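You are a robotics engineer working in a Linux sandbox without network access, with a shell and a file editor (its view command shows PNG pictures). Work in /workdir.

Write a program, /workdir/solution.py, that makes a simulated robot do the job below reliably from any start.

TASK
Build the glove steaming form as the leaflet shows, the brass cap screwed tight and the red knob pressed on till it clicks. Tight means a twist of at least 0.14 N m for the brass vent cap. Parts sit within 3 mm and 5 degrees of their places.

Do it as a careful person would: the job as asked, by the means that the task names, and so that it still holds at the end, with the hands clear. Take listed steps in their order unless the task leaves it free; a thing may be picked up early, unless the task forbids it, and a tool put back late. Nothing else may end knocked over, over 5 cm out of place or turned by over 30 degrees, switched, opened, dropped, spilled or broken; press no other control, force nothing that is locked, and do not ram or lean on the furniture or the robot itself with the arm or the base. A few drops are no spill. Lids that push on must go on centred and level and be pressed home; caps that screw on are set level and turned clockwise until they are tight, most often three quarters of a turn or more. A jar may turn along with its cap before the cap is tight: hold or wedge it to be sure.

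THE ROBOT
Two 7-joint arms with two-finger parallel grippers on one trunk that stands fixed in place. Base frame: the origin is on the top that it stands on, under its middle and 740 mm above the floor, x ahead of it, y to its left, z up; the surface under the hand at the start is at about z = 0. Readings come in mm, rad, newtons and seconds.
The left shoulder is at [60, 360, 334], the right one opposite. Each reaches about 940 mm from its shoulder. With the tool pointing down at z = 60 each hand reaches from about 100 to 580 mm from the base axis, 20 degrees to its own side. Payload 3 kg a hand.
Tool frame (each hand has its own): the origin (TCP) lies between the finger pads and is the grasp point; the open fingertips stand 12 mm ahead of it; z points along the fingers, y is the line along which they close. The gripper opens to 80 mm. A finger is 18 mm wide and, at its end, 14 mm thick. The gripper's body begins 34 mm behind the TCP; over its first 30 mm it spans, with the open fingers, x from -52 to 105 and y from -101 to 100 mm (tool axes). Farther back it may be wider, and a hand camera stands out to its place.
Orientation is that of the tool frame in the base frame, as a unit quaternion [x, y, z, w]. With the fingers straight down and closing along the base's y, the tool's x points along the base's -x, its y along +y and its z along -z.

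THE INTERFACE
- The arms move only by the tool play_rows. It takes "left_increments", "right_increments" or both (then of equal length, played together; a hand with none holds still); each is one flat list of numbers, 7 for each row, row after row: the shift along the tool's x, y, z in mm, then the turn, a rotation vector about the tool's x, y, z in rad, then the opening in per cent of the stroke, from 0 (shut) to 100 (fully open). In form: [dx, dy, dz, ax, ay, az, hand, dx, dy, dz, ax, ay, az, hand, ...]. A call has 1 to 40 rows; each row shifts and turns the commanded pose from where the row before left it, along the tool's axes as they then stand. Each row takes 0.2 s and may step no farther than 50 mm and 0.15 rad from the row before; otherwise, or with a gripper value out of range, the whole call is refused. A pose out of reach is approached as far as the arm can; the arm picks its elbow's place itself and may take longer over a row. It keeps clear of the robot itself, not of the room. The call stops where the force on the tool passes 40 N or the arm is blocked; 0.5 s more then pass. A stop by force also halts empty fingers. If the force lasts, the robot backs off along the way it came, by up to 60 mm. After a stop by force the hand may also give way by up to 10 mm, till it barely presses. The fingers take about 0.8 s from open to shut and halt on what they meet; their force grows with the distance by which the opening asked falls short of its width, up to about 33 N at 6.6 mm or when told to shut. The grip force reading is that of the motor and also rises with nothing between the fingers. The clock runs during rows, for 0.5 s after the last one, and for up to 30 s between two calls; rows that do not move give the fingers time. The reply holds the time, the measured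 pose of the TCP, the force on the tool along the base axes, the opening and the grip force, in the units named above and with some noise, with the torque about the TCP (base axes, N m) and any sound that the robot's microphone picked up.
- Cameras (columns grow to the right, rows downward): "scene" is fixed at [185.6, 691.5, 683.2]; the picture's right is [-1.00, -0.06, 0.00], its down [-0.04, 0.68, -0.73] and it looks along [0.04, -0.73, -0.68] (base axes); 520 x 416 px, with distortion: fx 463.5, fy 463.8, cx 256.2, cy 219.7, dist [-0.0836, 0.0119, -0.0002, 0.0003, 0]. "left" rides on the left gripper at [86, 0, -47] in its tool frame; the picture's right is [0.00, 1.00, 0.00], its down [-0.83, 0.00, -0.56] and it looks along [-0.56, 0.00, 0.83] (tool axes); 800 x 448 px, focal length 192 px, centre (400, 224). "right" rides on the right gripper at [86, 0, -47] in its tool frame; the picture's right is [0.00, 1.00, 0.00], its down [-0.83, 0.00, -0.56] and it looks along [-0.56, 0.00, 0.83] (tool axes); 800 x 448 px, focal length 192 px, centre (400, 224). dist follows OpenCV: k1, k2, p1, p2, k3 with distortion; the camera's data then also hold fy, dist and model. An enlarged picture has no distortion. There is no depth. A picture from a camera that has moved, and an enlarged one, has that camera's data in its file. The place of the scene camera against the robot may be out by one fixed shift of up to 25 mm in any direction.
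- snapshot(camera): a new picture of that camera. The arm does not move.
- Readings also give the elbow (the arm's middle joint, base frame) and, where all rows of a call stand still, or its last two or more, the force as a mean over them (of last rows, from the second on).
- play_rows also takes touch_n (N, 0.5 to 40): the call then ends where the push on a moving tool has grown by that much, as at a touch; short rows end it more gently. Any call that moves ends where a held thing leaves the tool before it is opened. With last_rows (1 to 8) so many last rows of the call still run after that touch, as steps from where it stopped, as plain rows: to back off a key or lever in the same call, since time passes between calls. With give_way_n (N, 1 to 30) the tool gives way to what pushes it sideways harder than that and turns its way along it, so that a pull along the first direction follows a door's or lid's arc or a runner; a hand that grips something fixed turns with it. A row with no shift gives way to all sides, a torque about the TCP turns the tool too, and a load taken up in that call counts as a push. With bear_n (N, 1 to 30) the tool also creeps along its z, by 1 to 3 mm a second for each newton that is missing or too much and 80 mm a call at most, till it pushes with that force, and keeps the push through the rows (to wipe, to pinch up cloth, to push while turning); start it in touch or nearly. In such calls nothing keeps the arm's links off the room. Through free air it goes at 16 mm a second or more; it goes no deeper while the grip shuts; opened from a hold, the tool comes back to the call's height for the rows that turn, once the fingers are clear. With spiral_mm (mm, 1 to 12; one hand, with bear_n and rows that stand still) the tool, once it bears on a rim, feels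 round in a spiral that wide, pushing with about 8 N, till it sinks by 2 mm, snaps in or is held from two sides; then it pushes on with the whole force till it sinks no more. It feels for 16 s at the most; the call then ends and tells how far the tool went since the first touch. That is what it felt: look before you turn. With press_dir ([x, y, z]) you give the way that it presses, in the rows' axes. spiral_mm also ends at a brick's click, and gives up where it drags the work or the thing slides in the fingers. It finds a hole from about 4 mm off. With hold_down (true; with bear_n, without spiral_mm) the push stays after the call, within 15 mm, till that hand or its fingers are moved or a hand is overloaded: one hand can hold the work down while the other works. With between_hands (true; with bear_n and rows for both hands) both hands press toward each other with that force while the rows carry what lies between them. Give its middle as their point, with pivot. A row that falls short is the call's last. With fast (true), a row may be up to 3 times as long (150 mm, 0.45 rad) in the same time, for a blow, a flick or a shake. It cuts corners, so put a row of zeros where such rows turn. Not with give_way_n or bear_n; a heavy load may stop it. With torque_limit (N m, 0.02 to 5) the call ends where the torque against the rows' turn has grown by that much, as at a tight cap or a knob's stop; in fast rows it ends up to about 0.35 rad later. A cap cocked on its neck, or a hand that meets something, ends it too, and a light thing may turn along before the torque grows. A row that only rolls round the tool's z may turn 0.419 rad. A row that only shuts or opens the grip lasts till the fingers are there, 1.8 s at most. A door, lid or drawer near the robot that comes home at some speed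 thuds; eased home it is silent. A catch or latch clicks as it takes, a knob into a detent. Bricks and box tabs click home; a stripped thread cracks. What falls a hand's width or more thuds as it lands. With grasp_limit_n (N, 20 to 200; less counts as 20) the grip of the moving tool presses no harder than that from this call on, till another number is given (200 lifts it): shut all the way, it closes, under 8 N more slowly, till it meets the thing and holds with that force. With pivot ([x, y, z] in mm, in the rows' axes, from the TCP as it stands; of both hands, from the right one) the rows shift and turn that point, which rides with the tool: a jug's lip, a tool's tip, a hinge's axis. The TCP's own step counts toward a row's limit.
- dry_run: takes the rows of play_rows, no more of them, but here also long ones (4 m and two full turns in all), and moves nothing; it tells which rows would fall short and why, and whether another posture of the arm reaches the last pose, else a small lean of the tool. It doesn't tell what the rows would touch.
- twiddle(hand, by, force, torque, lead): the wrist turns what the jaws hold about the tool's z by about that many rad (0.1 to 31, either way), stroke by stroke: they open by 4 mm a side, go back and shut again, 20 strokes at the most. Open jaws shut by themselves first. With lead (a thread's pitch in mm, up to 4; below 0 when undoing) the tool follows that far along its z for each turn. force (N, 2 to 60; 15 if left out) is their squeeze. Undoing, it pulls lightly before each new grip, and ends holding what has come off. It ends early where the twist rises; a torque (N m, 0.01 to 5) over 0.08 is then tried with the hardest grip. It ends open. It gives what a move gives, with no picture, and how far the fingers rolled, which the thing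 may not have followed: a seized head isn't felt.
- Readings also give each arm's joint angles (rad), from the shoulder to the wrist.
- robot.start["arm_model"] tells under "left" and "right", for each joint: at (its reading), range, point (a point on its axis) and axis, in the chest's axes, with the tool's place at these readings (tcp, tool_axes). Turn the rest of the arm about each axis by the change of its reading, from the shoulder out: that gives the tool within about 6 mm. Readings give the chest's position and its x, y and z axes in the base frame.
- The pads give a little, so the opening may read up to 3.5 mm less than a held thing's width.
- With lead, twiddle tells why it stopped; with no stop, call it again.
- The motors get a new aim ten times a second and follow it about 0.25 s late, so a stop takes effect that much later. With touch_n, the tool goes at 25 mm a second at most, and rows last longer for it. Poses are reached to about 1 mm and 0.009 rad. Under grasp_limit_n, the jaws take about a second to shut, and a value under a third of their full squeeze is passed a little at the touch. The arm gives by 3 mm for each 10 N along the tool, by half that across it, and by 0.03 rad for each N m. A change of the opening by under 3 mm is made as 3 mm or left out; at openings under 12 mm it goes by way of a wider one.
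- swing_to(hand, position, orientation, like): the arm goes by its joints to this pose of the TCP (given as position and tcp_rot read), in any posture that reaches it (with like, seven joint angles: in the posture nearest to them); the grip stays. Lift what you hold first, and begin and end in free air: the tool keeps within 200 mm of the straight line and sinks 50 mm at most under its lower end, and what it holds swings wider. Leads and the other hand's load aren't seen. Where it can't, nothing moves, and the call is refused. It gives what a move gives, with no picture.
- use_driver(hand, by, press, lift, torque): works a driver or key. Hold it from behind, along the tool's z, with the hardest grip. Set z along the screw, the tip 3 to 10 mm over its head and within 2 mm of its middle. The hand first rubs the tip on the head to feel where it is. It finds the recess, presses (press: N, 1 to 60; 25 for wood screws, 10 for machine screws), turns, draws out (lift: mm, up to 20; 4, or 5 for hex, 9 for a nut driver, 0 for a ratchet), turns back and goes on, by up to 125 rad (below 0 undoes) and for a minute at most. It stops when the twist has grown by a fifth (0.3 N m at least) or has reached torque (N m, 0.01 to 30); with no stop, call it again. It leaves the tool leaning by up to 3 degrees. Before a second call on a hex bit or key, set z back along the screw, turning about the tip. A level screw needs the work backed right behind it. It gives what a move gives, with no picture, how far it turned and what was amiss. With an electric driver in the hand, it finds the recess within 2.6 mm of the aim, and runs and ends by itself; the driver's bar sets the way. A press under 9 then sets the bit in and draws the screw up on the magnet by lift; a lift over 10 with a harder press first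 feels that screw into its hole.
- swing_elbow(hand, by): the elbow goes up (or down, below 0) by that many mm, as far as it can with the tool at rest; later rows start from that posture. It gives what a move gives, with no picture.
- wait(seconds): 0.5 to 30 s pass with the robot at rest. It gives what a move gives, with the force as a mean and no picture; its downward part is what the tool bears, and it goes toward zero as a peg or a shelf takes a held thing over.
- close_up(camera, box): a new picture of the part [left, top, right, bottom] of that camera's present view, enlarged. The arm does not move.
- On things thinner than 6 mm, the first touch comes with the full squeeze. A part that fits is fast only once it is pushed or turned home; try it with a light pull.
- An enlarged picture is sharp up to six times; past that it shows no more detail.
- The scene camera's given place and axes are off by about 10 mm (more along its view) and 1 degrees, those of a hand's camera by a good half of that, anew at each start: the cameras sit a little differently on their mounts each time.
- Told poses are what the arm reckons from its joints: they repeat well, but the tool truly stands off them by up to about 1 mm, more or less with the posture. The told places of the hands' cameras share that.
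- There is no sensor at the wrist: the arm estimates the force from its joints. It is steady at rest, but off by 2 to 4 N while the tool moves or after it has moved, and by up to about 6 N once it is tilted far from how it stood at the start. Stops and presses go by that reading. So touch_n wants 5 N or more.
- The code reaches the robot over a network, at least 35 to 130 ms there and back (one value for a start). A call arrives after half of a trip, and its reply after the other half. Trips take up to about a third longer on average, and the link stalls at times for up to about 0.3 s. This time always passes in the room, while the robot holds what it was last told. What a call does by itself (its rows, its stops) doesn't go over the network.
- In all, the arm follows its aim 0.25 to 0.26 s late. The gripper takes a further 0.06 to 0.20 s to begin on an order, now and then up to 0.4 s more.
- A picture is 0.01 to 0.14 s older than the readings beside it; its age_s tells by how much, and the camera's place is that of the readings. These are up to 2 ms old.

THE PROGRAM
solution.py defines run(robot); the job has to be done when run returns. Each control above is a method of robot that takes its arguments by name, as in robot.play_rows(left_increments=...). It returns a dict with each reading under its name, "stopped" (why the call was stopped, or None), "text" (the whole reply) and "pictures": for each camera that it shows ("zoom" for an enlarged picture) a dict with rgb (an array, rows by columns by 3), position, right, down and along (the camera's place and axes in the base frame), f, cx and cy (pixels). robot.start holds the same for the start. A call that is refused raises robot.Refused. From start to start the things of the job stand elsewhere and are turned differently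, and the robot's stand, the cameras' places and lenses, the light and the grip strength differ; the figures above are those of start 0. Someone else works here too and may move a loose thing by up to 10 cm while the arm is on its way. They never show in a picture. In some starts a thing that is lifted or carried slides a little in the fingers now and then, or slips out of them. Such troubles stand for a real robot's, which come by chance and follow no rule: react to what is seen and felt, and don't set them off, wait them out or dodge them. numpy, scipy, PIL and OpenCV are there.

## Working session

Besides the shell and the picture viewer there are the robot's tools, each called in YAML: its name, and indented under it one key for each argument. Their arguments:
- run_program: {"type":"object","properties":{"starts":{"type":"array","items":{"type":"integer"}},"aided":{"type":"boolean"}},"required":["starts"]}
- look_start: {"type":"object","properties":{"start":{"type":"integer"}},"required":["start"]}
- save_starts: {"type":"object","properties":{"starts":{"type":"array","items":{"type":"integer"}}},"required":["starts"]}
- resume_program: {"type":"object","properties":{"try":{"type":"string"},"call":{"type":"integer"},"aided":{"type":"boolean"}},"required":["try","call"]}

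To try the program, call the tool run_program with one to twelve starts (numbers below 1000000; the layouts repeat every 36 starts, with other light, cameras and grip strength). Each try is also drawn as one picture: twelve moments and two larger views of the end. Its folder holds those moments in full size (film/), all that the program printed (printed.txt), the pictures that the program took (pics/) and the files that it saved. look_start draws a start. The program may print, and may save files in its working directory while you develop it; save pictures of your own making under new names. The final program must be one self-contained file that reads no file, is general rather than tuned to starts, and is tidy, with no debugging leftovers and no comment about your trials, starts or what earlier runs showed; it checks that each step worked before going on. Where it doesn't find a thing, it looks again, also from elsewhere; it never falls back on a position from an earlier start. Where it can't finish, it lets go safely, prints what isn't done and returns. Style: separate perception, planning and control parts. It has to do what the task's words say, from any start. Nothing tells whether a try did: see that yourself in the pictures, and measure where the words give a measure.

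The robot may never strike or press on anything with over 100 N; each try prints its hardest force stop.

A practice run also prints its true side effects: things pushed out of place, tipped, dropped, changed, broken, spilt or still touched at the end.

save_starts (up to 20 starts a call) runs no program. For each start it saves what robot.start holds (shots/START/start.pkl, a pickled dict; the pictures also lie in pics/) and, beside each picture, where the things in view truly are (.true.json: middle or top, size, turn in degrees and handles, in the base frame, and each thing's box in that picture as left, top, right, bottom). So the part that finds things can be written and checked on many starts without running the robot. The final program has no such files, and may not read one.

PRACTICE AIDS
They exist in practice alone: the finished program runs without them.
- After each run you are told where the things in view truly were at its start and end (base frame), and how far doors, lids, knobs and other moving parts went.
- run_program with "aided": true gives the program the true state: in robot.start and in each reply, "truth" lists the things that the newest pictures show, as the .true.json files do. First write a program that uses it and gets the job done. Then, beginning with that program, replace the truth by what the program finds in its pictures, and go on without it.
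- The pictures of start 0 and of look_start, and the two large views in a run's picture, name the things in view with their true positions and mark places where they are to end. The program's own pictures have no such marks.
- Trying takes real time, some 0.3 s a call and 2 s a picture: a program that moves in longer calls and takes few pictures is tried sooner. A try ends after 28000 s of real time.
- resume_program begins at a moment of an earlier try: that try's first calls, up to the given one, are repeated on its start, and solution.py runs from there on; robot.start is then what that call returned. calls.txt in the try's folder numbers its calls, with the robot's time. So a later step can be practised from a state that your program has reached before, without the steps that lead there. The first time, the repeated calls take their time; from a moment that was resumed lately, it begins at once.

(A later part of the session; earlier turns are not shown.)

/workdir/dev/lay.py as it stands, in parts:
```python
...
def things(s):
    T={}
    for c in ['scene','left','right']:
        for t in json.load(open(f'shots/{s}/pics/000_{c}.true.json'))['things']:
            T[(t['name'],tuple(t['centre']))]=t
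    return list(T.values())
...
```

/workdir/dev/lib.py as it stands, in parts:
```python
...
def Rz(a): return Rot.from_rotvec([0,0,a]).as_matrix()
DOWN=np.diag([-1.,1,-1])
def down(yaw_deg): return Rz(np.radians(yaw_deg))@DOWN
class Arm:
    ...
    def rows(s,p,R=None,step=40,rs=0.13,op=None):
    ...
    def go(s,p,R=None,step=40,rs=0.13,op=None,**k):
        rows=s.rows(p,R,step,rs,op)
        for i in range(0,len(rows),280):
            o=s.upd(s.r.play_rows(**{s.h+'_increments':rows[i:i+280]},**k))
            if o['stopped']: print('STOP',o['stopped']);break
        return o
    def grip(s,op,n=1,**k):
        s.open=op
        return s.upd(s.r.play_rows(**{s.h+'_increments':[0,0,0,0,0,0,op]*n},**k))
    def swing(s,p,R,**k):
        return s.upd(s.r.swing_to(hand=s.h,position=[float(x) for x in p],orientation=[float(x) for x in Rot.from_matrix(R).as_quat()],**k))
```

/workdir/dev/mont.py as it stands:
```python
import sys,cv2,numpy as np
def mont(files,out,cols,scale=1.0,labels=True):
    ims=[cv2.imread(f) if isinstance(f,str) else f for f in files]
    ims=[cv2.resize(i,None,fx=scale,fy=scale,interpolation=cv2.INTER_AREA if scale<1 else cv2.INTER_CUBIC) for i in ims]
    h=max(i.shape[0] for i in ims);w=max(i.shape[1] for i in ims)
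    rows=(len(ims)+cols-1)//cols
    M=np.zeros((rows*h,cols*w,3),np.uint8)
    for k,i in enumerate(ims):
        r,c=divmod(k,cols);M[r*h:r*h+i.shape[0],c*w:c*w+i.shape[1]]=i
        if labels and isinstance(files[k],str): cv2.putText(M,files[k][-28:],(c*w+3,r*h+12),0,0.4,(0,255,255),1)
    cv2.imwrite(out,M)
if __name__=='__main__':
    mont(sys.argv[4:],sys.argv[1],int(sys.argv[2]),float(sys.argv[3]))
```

View /workdir/dev/m.png

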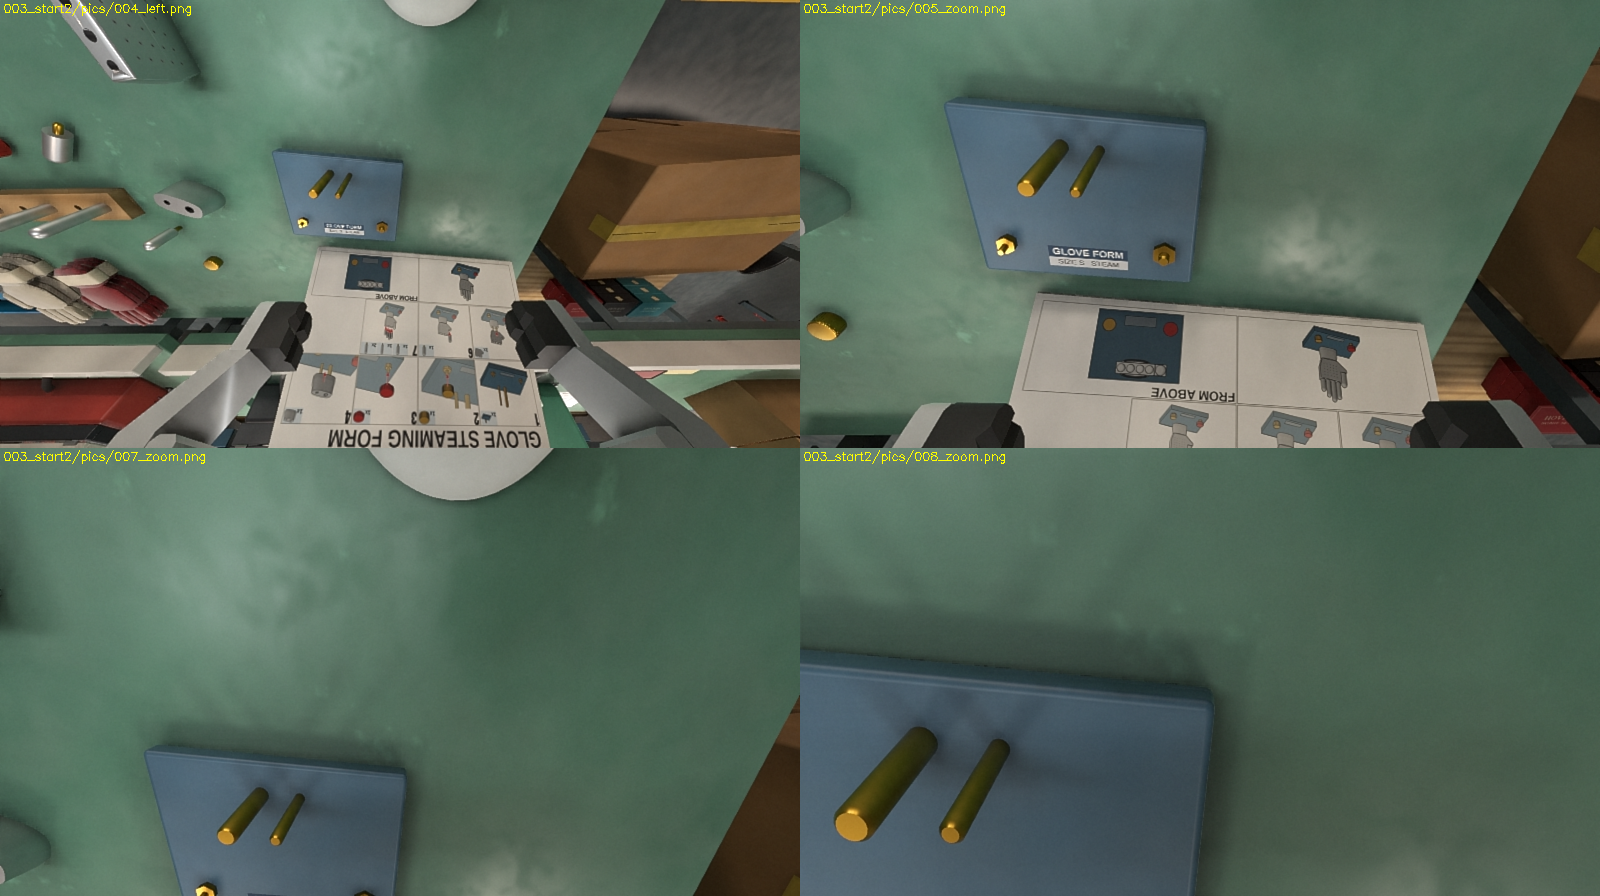

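```bash
cd /workdir; cat > solution.py <<'E'
import sys,os,time
sys.path.insert(0,'/workdir/dev')
from lib import *
import cv2
def run(robot):
    L=Arm(robot,'left');Rr=Arm(robot,'right')
    L.go(L.p+[0,0,80])
    R=Rot.from_rotvec([0,-0.75,0]).as_matrix()@down(0)
    o=L.go([400,370,330],R)
    print(o['text'])
    o=robot.snapshot(camera='left')
    P=o['pictures']['left']
    print({k:v for k,v in P.items() if k!='rgb'})
    # mosaic
    big=np.zeros((448*4,800*4,3),np.uint8)
    for i in range(4):
        for j in range(1,3):
            z=robot.close_up(camera='left',box=[200*j,112*i,200*j+200,112*i+112])['pictures']['zoom']
            big[448*i:448*i+448,800*j:800*j+800]=z['rgb']
    cv2.imwrite('big.png',big[::-1,::-1,::-1][:,800:2400])
E
```

```text
(no output)
```

run_program:
  starts: [2]
  aided: true

```text
start 2: the program ran to its end; ended at 5 s after 11 calls; force stops 0; side effects: none; picture: runs/004_start2/film.png
truly, at the start (base frame, mm): glove form base middle [347.0, 234.0, 49.0], turned 85.0 degrees; cuff block middle [341.0, -9.0, 23.0], turned -116.0 degrees; palm plate middle [135.0, 65.0, 41.0], turned 7.0 degrees; medium finger middle [360.0, -340.0, 46.0], turned -89.0 degrees; long finger middle [356.0, -160.0, 53.0], turned -89.0 degrees; medium finger middle [358.0, -250.0, 46.0], turned -89.0 degrees; short finger middle [411.0, -91.0, 31.0], turned 45.0 degrees; thick thumb middle [258.0, -157.0, 11.0], turned 45.0 degrees; valve knob middle [262.0, -256.0, 9.0], turned 103.0 degrees; brass vent cap middle [502.0, -70.0, 8.0], turned 139.0 degrees; leaflet middle [576.0, 361.0, 133.0], turned -96.0 degrees; banded glove pair middle [590.0, -329.0, 30.0], turned -86.0 degrees; finger rack middle [358.0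, -250.0, 11.0], turned -89.0 degrees; banded glove pair middle [591.0, -331.0, 10.0], turned -84.0 degrees; banded glove pair middle [582.0, -486.0, 30.0], turned -91.0 degrees; banded glove pair middle [577.0, -479.0, 10.0], turned -97.0 degrees
truly, at the end (base frame, mm): glove form base middle [347.0, 234.0, 49.0], turned 85.0 degrees; cuff block middle [341.0, -9.0, 23.0], turned -116.0 degrees; palm plate middle [135.0, 65.0, 41.0], turned 7.0 degrees; medium finger middle [360.0, -340.0, 46.0], turned -89.0 degrees; long finger middle [356.0, -160.0, 53.0], turned -89.0 degrees; medium finger middle [358.0, -250.0, 46.0], turned -89.0 degrees; short finger middle [411.0, -91.0, 31.0], turned 45.0 degrees; thick thumb middle [258.0, -157.0, 11.0], turned 45.0 degrees; valve knob middle [262.0, -256.0, 9.0], turned 103.0 degrees; brass vent cap middle [502.0, -70.0, 8.0], turned 139.0 degrees; leaflet middle [576.0, 361.0, 133.0], turned -96.0 degrees; banded glove pair middle [590.0, -329.0, 30.0], turned -86.0 degrees; finger rack middle [358.0, -250.0, 11.0], turned -89.0 degrees; banded glove pair middle [591.0, -331.0, 10.0], turned -84.0 degrees; banded glove pair middle [582.0, -486.0, 30.0], turned -91.0 degrees; banded glove pair middle [577.0, -479.0, 10.0], turned -97.0 degrees
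time: 4.8
left_position: [405.7, 362.5, 331.1]
left_tcp_rot: [0.001, 0.937, 0.0, 0.349]
left_force: [-2.0, 0.4, 0.1]
left_torque: [0.13, -0.13, -0.23]
left_grip_width: 79.9
left_grip_force: 0.1
left_joint angles: [-0.747, -1.393, 0.897, 3.033, 1.41, 0.934, -0.867]
left_elbow: [-118.1, 106.9, 441.1]
left hand out of reach, approached as far as the arm can: row 6 (row 6: joint 4 at its end (1 is at the shoulder); short by 10.0 mm and 0.035 rad)
right_position: [493.0, -236.6, 338.2]
right_tcp_rot: [0.0, 1.0, 0.0, 0.0]
right_force: [0.0, 0.6, -0.5]
right_torque: [-0.11, 0.02, 0.01]
right_grip_width: 79.9
right_grip_force: 0.0
right_joint angles: [0.126, -0.298, 0.143, 2.375, 0.049, 1.063, 0.237]
right_elbow: [43.9, -350.1, 659.9]
left joints allow a turn about the tool's z of: [2.793, -0.349]
chest position: [-0.1, 0.1, 334.2]
chest axes: [[1.0, 0.0001, 0.0], [-0.0001, 1.0, 0.0], [0.0, 0.0, 1.0]]
{'position': array([309.3, 363.4, 311.1]), 'right': array([0.0019, 1.    , 0.002 ]), 'down': array([ 0.2571, -0.0024,  0.9664]), 'along': array([ 0.9664, -0.0013, -0.2571]), 'f': 192.2, 'cx': 400.0, 'cy': 224.0, 'age_s': 0.023}
```

View /workdir/runs/004_start2/big.png

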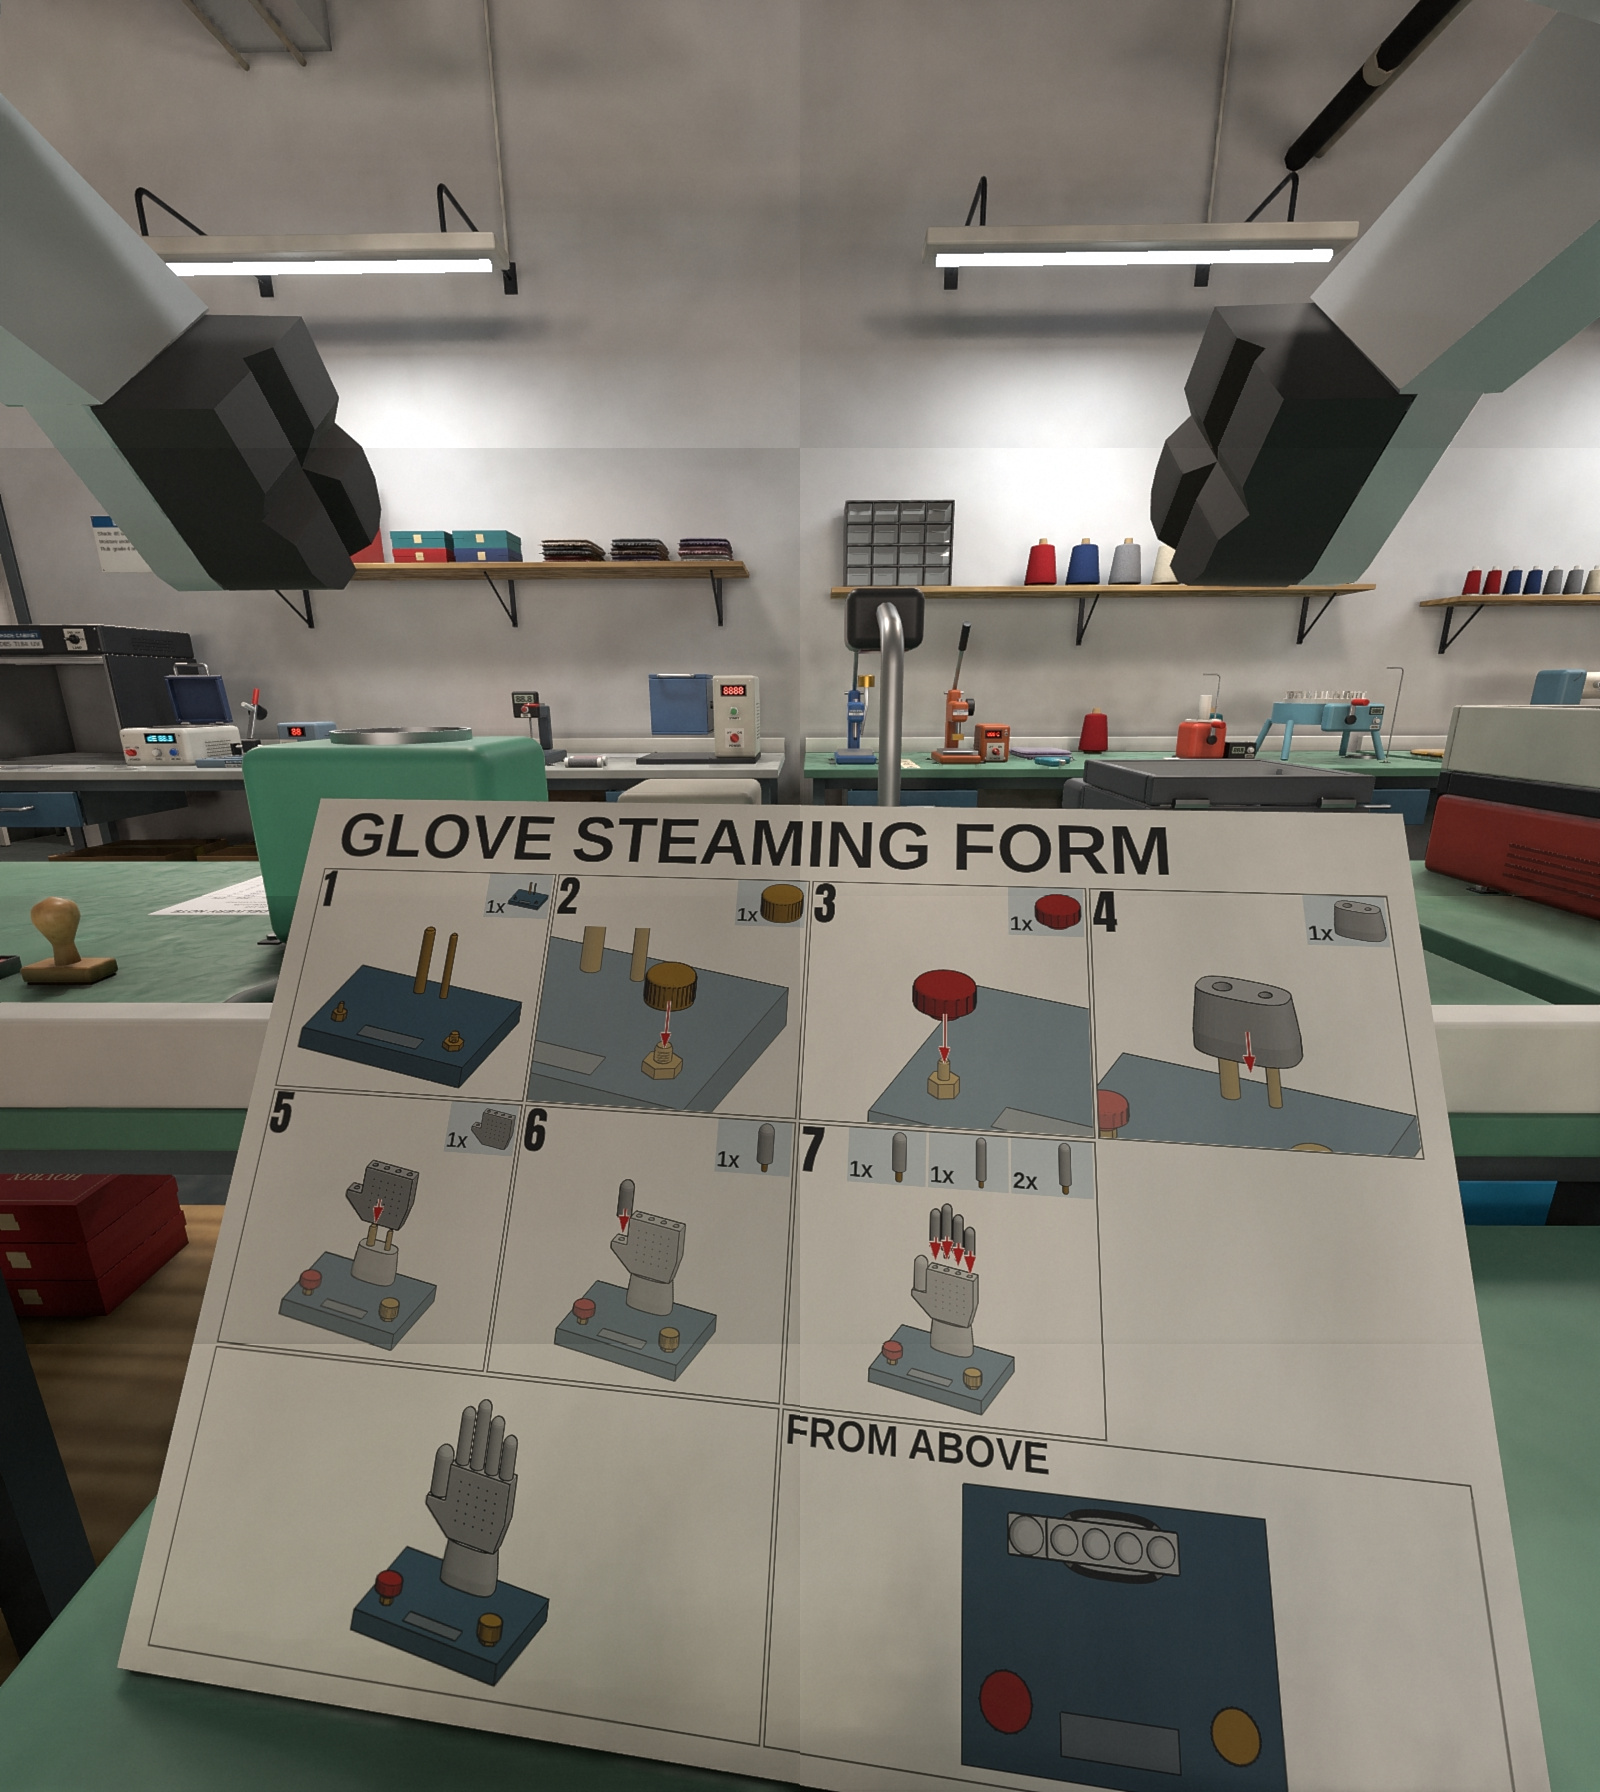

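```bash
cd /workdir
cat >> dev/lib.py <<'E'

CAM_P=np.array([86.,0,-47]);_a=np.arctan2(0.5626,0.8267)
CAM_R=np.array([[0,1,0],[-np.cos(_a),0,-np.sin(_a)],[-np.sin(_a),0,np.cos(_a)]]).T
def proj(P,X):
    d=np.atleast_2d(X)-P['position']
    z=d@P['along']
    return np.c_[P['cx']+P['f']*(d@P['right'])/z,P['cy']+P['f']*(d@P['down'])/z]
def zoom_at(robot,arm,X,zoom=6):
    pos=arm.p+arm.R@CAM_P;Rc=arm.R@CAM_R
    P=dict(position=pos,right=Rc[:,0],down=Rc[:,1],along=Rc[:,2],f=192.2,cx=400,cy=224)
    u,v=proj(P,X)[0];w,h=800/zoom,448/zoom
    l=np.clip(u-w/2,0,800-w);t=np.clip(v-h/2,0,448-h)
    o=robot.close_up(camera=arm.h,box=[float(l),float(t),float(l+w),float(t+h)])
    return o['pictures']['zoom']
def view_pose(X,yaw,dist,elev,off=0):
    """tool pose whose camera sees X from `elev` degrees over the horizon; X is `off` degrees below the picture's centre"""
    d=Rz(np.radians(yaw))@np.array([np.cos(np.radians(elev)),0,-np.sin(np.radians(elev))])
    tilt=np.radians(90-elev-off)-_a
    R=Rz(np.radians(yaw))@Rot.from_rotvec([0,-tilt,0]).as_matrix()@DOWN
    return np.array(X)-dist*d-R@CAM_P,R
def find(robot,name):
    return [t for t in robot.start['truth'] if t['name']==name]
E
cat > solution.py <<'E'
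import sys,os,time
sys.path.insert(0,'/workdir/dev')
from lib import *
import cv2
def run(robot):
    L=Arm(robot,'left');A=Arm(robot,'right')
    L.go(L.p+[0,0,120]);L.go([400,600,400])
    log=[]
    def look(name,X,yaw,dist,elev,zoom,off=-10):
        p,R=view_pose(X,yaw,dist,elev,off)
        A.go([*A.p[:2],max(A.p[2],220)])
        o=A.go([*p[:2],max(p[2],220)],R)
        o=A.go(p,R)
        if 'short' in o['text']: print(name,[l for l in o['text'].split('\n') if 'short' in l])
        z=zoom_at(robot,A,X,zoom)
        log.append((name,z,A.p,A.R,A.q))
        cv2.imwrite(f'v{len(log):02d}_{name}.png',z['rgb'][...,::-1])
    look('cuff',[341,-9,30],60,170,85,3)
    look('cuff',[341,-9,25],150,190,50,3,0)
    look('palm',[135,65,50],97,200,85,2.5)
    look('palm',[135,65,41],97,220,45,2,0)
    look('thumb',[258,-157,11],135,190,80,4)
    look('knob',[262,-256,9],135,220,55,6,0)
    look('cap',[502,-70,8],30,160,50,6,0)
    look('short',[411,-91,31],30,220,45,4,0)
    look('rack',[358,-250,40],0,220,65,1.6)
    look('base',[347,234,30],90,260,85,1.8)
    look('vent',[390,160,35],45,180,45,6,0)
    look('valve',[402,300,35],60,220,50,6,0)
    look('posts',[300,238,60],130,240,50,3,0)
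    pickle.dump(log,open('log.pkl','wb'))
E
```

```text
(no output)
```

run_program:
  starts: [2]
  aided: true

```text
start 2: the program ran to its end; ended at 66 s after 54 calls; force stops 0; side effects: none; picture: runs/005_start2/film.png
truly, at the start (base frame, mm): glove form base middle [347.0, 234.0, 49.0], turned 85.0 degrees; cuff block middle [341.0, -9.0, 23.0], turned -116.0 degrees; palm plate middle [135.0, 65.0, 41.0], turned 7.0 degrees; medium finger middle [360.0, -340.0, 46.0], turned -89.0 degrees; long finger middle [356.0, -160.0, 53.0], turned -89.0 degrees; medium finger middle [358.0, -250.0, 46.0], turned -89.0 degrees; short finger middle [411.0, -91.0, 31.0], turned 45.0 degrees; thick thumb middle [258.0, -157.0, 11.0], turned 45.0 degrees; valve knob middle [262.0, -256.0, 9.0], turned 103.0 degrees; brass vent cap middle [502.0, -70.0, 8.0], turned 139.0 degrees; leaflet middle [576.0, 361.0, 133.0], turned -96.0 degrees; banded glove pair middle [590.0, -329.0, 30.0], turned -86.0 degrees; finger rack middle [358.0, -250.0, 11.0], turned -89.0 degrees; banded glove pair middle [591.0, -331.0, 10.0], turned -84.0 degrees; banded glove pair middle [582.0, -486.0, 30.0], turned -91.0 degrees; banded glove pair middle [577.0, -479.0, 10.0], turned -97.0 degrees
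truly, at the end (base frame, mm): glove form base middle [347.0, 234.0, 49.0], turned 85.0 degrees; cuff block middle [341.0, -9.0, 23.0], turned -116.0 degrees; palm plate middle [135.0, 65.0, 41.0], turned 7.0 degrees; medium finger middle [360.0, -340.0, 46.0], turned -89.0 degrees; long finger middle [356.0, -160.0, 53.0], turned -89.0 degrees; medium finger middle [358.0, -250.0, 46.0], turned -89.0 degrees; short finger middle [411.0, -91.0, 31.0], turned 45.0 degrees; thick thumb middle [258.0, -157.0, 11.0], turned 45.0 degrees; valve knob middle [262.0, -256.0, 9.0], turned 103.0 degrees; brass vent cap middle [502.0, -70.0, 8.0], turned 139.0 degrees; leaflet middle [576.0, 361.0, 133.0], turned -96.0 degrees
knob ["right hand out of reach, approached as far as the arm can: row 1 (row 1: the arm would meet the robot's body; short by 26.0 mm and 0.0 rad)"]
```

```bash
cd /workdir/runs/005_start2; python3 ../../dev/mont.py ../../dev/m.png 2 1 v0[1-8]*.png;python3 ../../dev/mont.py ../../dev/m2.png 2 1 v09*.png v1*.png
```

```text
(no output)
```

View /workdir/dev/m.png

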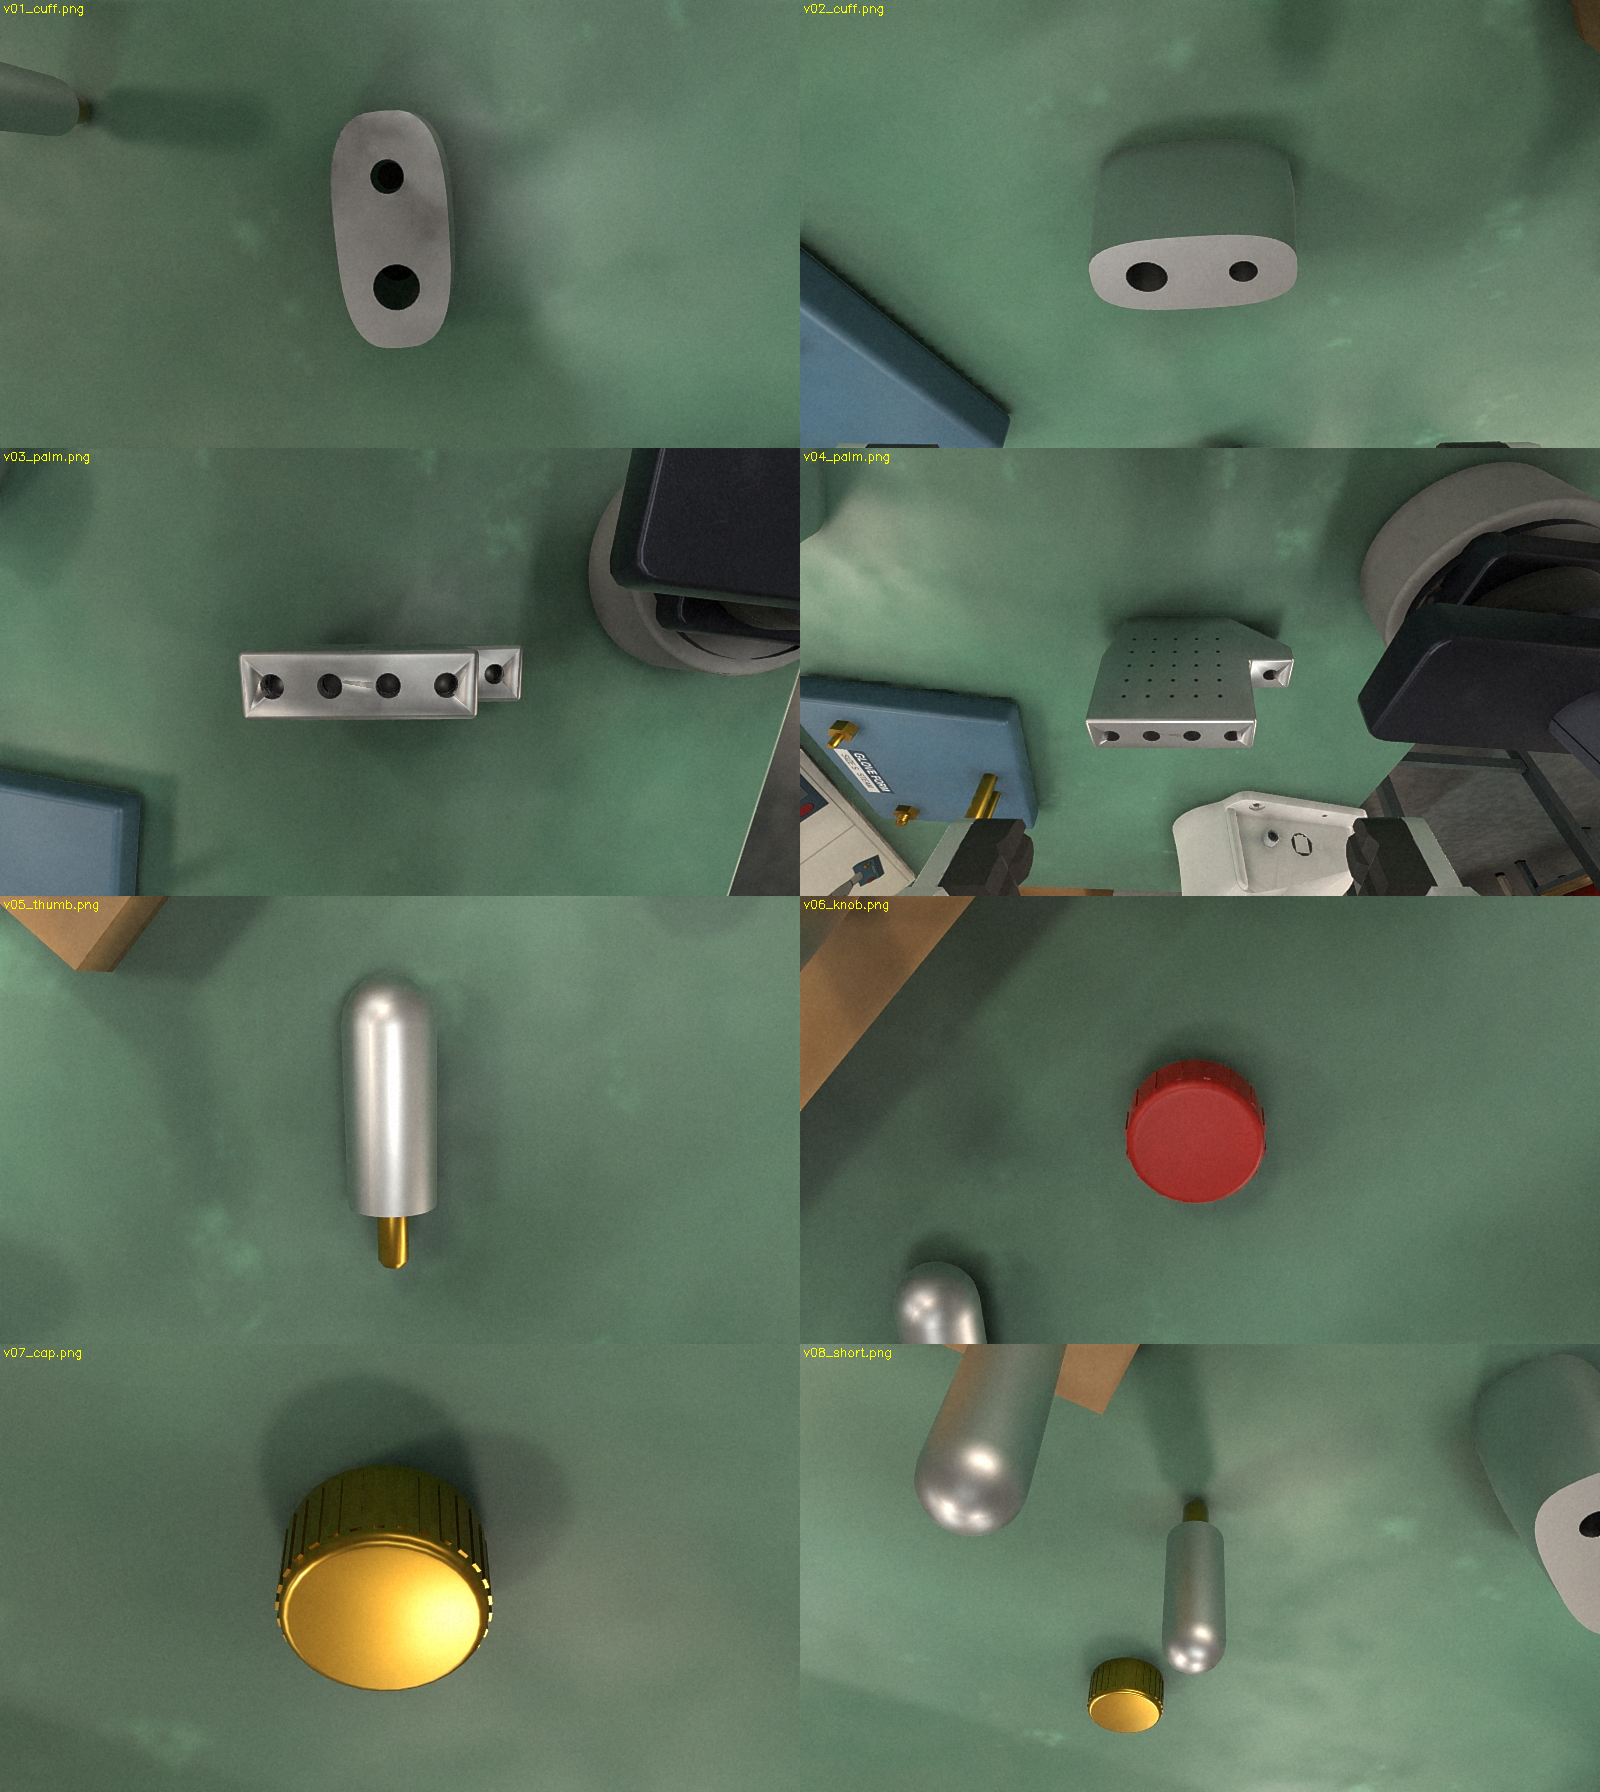

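View /workdir/dev/m2.png

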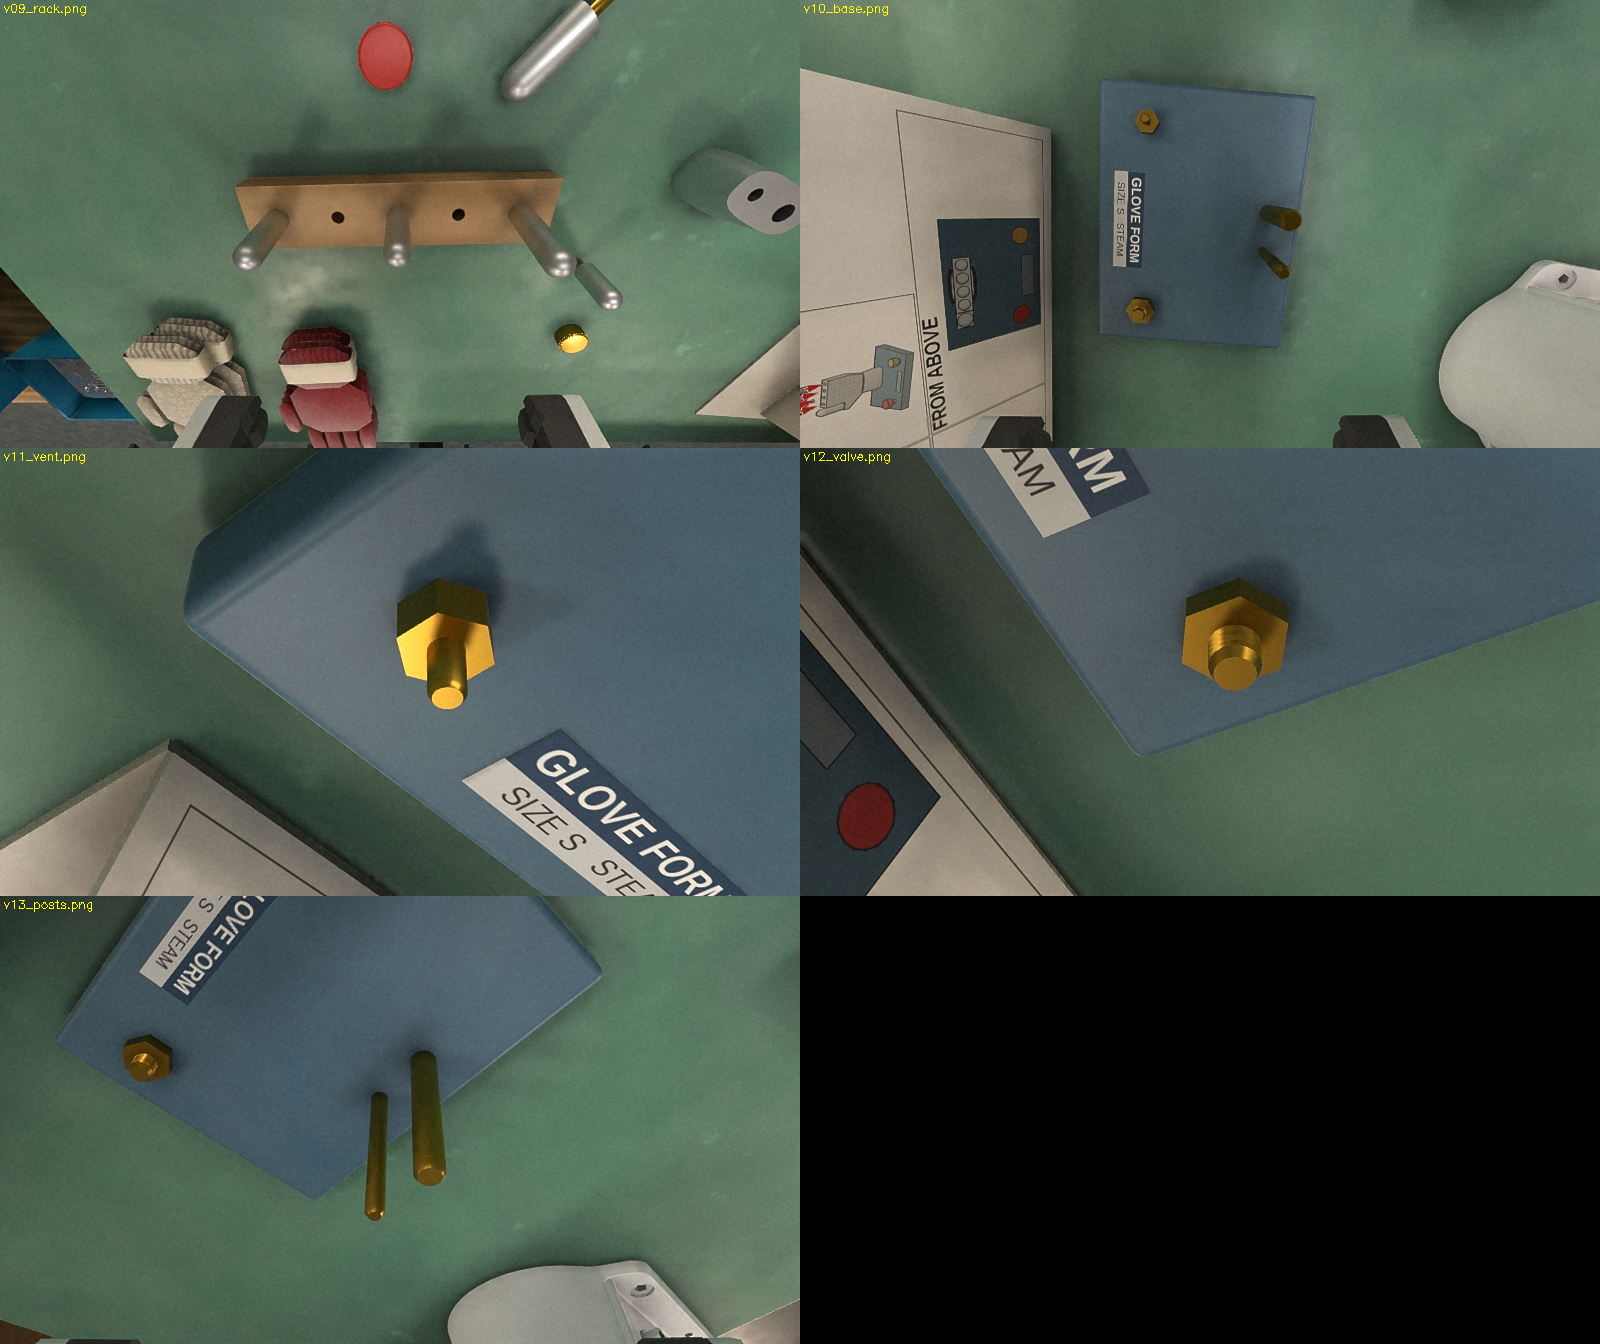

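```bash
cd /workdir; cat >> dev/lib.py <<'E'

class Kin:
    def __init__(s,start,h):
        m=start['arm_model'][h];s.q0=np.array(m['at']);s.lim=np.array(m['range'])
        s.P=np.array(m['point'])+np.array(start['chest position']);s.A=np.array(m['axis']);s.A/=np.linalg.norm(s.A,axis=1)[:,None]
        s.t=np.array(m['tcp'])+np.array(start['chest position']);s.R=Rot.from_matrix(np.array(m['tool_axes']).T).as_matrix()
    def fk(s,q):
        R=np.eye(3);t=np.zeros(3);pts=[];ax=[]
        for i in range(7):
            pts.append(R@s.P[i]+t);ax.append(R@s.A[i])
            Ri=Rot.from_rotvec(s.A[i]*(q[i]-s.q0[i])).as_matrix()
            t=t+R@(s.P[i]-Ri@s.P[i]);R=R@Ri
        return R@s.t+t,R@s.R,np.array(pts),np.array(ax)
    def ik(s,p,R,q):
        q=np.array(q,float)
        for i in range(100):
            t,Rc,pts,ax=s.fk(q)
            e=np.r_[(p-t)/300,Rot.from_matrix(R@Rc.T).as_rotvec()]
            if np.linalg.norm(e)<1e-5: return q
            J=np.r_[np.cross(ax,t-pts).T/300,ax.T]
            dq=J.T@np.linalg.solve(J@J.T+1e-4*np.eye(6),e)
            q=np.clip(q+dq*min(1,0.3/np.abs(dq).max()),s.lim[:,0],s.lim[:,1])
        return None
E
cat > solution.py <<'E'
import sys,os,time
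sys.path.insert(0,'/workdir/dev')
from lib import *
import cv2
np.set_printoptions(precision=3,suppress=True,linewidth=150)
def run(robot):
    L=Arm(robot,'left');A=Arm(robot,'right')
    K=Kin(robot.start,'right')
    L.go(L.p+[0,0,120]);L.go([450,150,400],down(90))
    t=time.time()
    o=robot.dry_run(right_increments=A.rows([150,-300,50],down(0),step=1000,rs=5));print(o,time.time()-t)
    o=robot.dry_run(right_increments=A.rows([400,-100,50],down(50),step=1000,rs=5));print(o['text'])
    o=robot.dry_run(right_increments=A.rows([100,-100,50],down(0),step=100,rs=5));print(o['text'])
    o=robot.dry_run(right_increments=A.rows([400,100,400],down(0),step=100,rs=5));print(o['text'])
    for dq in ([0.3,0,-0.5,0,0.3,0,0],[0,0,0,0,0,0,-1.5],[-0.6,0.2,0.4,-0.2,0,0.2,1.5],[0.02,0,0,0,0,0,0]):
        q=A.q+dq;p,R,_,_=K.fk(q)
        t=time.time();t0=A.o['time']
        o=A.swing(p,R,like=[float(x) for x in q]);print(o['text'][:100].replace('\n',' '),'...',o['text'][-200:])
        print('want',q,'got',A.q,p-A.p,K.fk(A.q)[0]-A.p,time.time()-t,o['time']-t0)
        A.go(A.p+[0,0,-50]);print('down',A.q);A.go(A.p+[0,0,50]);print('up  ',A.q)
    # look at left gripper from the side
    R=Rz(np.pi/2)@Rot.from_rotvec([0,-(np.pi/2-0.6),0]).as_matrix()@DOWN
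    L.go([450,150,400],down(0))
    A.swing(np.array([450,-250,450])-R@CAM_P,R)
    log=[]
    for yaw in (0,90,-90):
        L.go([450,150,400],down(yaw))
        z=zoom_at(robot,A,[450,150,500],1.3);log.append((z,L.p,L.R,L.q))
        cv2.imwrite(f'g{len(log)}.png',z['rgb'][::-1,::-1,::-1])
    L.go([450,-50,450],down(0))
    z=zoom_at(robot,A,L.p,6);log.append((z,L.p,L.R,L.q));cv2.imwrite(f'g{len(log)}.png',z['rgb'][::-1,::-1,::-1])
    L.go([450,-50,450],down(-90));L.grip(20)
    z=zoom_at(robot,A,L.p,6);log.append((z,L.p,L.R,L.q));cv2.imwrite(f'g{len(log)}.png',z['rgb'][::-1,::-1,::-1])
    L.go([450,-50,450],down(-50));L.grip(50)
    z=zoom_at(robot,A,L.p,6);log.append((z,L.p,L.R,L.q));cv2.imwrite(f'g{len(log)}.png',z['rgb'][::-1,::-1,::-1])
    pickle.dump(log,open('log.pkl','wb'))
E
```

```text
(no output)
```

run_program:
  starts: [2]
  aided: true

```text
start 2: the program ran to its end; ended at 45 s after 34 calls; force stops 0; side effects: none; picture: runs/006_start2/film.png
truly, at the start (base frame, mm): glove form base middle [347.0, 234.0, 49.0], turned 85.0 degrees; cuff block middle [341.0, -9.0, 23.0], turned -116.0 degrees; palm plate middle [135.0, 65.0, 41.0], turned 7.0 degrees; medium finger middle [360.0, -340.0, 46.0], turned -89.0 degrees; long finger middle [356.0, -160.0, 53.0], turned -89.0 degrees; medium finger middle [358.0, -250.0, 46.0], turned -89.0 degrees; short finger middle [411.0, -91.0, 31.0], turned 45.0 degrees; thick thumb middle [258.0, -157.0, 11.0], turned 45.0 degrees; valve knob middle [262.0, -256.0, 9.0], turned 103.0 degrees; brass vent cap middle [502.0, -70.0, 8.0], turned 139.0 degrees; leaflet middle [576.0, 361.0, 133.0], turned -96.0 degrees; banded glove pair middle [590.0, -329.0, 30.0], turned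 -86.0 degrees; finger rack middle [358.0, -250.0, 11.0], turned -89.0 degrees; banded glove pair middle [591.0, -331.0, 10.0], turned -84.0 degrees; banded glove pair middle [582.0, -486.0, 30.0], turned -91.0 degrees; banded glove pair middle [577.0, -479.0, 10.0], turned -97.0 degrees
truly, at the end (base frame, mm): glove form base middle [347.0, 234.0, 49.0], turned 85.0 degrees; palm plate middle [135.0, 65.0, 41.0], turned 7.0 degrees; medium finger middle [360.0, -340.0, 46.0], turned -89.0 degrees; long finger middle [356.0, -160.0, 53.0], turned -89.0 degrees; medium finger middle [358.0, -250.0, 46.0], turned -89.0 degrees; short finger middle [411.0, -91.0, 31.0], turned 45.0 degrees; thick thumb middle [258.0, -157.0, 11.0], turned 45.0 degrees; valve knob middle [262.0, -256.0, 9.0], turned 103.0 degrees; brass vent cap middle [502.0, -70.0, 8.0], turned 139.0 degrees
it does with the tool turned by [0.524, 0.0, 0.0] rad about the base axes)
time: 6.0 left_position: [450.2, 149.8, 399.5] left_tcp_rot: [-0.706, 0.708, 0.001, -0.003] left_for ... _joint angles: [0.415, -0.297, -0.347, 2.375, 0.349, 1.061, 0.241]
right_elbow: [55.1, -393.1, 659.0]
chest position: [-0.1, 0.1, 334.2]
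chest axes: [[1.0, 0.0, 0.0], [0.0, 1.0, 0.0], [0.0, 0.0, 1.0]]
want [ 0.424 -0.298 -0.357  2.375  0.349  1.063  0.237] got [ 0.415 -0.297 -0.347  2.375  0.349  1.061  0.241] [-0.386 -0.384  0.307] [-0.02  -0.206  0.314] 1.040457010269165 6.0
down [ 0.422 -0.234 -0.354  2.445  0.401  0.946  0.168]
up   [ 0.403 -0.298 -0.337  2.375  0.349  1.063  0.241]
time: 10.7 left_position: [450.1, 149.9, 399.5] left_tcp_rot: [-0.706, 0.708, 0.001, -0.002] left_fo ... ht_joint angles: [0.426, -0.3, -0.358, 2.374, 0.34, 1.063, -1.251]
right_elbow: [54.1, -394.3, 658.9]
chest position: [-0.1, 0.1, 334.2]
chest axes: [[1.0, 0.0, 0.0], [0.0, 1.0, 0.0], [0.0, 0.0, 1.0]]
want [ 0.403 -0.298 -0.337  2.375  0.349  1.063 -1.259] got [ 0.426 -0.3   -0.358  2.374  0.34   1.063 -1.251] [-0.085 -0.281 -0.137] [-0.113 -0.19   0.081] 1.8385167121887207 2.799999999999999
down [ 0.436 -0.234 -0.37   2.442  0.393  0.949 -1.325]
up   [ 0.419 -0.3   -0.351  2.374  0.34   1.063 -1.25 ]
time: 15.3 left_position: [450.2, 150.0, 399.5] left_tcp_rot: [-0.706, 0.708, 0.001, -0.002] left_fo ... joint angles: [-0.134, -0.099, 0.002, 2.173, 0.339, 1.265, 0.251]
right_elbow: [111.0, -367.1, 657.0]
chest position: [-0.1, 0.1, 334.2]
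chest axes: [[1.0, 0.0, 0.0], [0.0, 1.0, 0.0], [0.0, 0.0, 1.0]]
want [-0.181 -0.1    0.049  2.174  0.34   1.263  0.25 ] got [-0.134 -0.099  0.002  2.173  0.339  1.265  0.251] [0.049 0.282 0.204] [-0.091  0.358  0.351] 1.9294626712799072 2.700000000000001
down [-0.129 -0.044  0.003  2.241  0.356  1.147  0.211]
up   [-0.131 -0.101  0.     2.175  0.337  1.264  0.251]
time: 18.1 left_position: [450.2, 149.9, 399.5] left_tcp_rot: [-0.706, 0.708, 0.002, -0.002] left_fo ... t_joint angles: [-0.12, -0.103, 0.01, 2.176, 0.339, 1.264, 0.253]
right_elbow: [110.0, -365.0, 657.0]
chest position: [-0.1, 0.1, 334.2]
chest axes: [[1.0, 0.0, 0.0], [0.0, 1.0, 0.0], [0.0, 0.0, 1.0]]
want [-0.111 -0.101  0.     2.175  0.337  1.264  0.251] got [-0.12  -0.103  0.01   2.176  0.339  1.264  0.253] [0.419 0.046 0.202] [0.185 0.849 0.767] 0.8163242340087891 0.9000000000000021
down [-0.117 -0.047  0.012  2.244  0.358  1.147  0.213]
up   [-0.119 -0.105  0.009  2.178  0.339  1.264  0.255]
```

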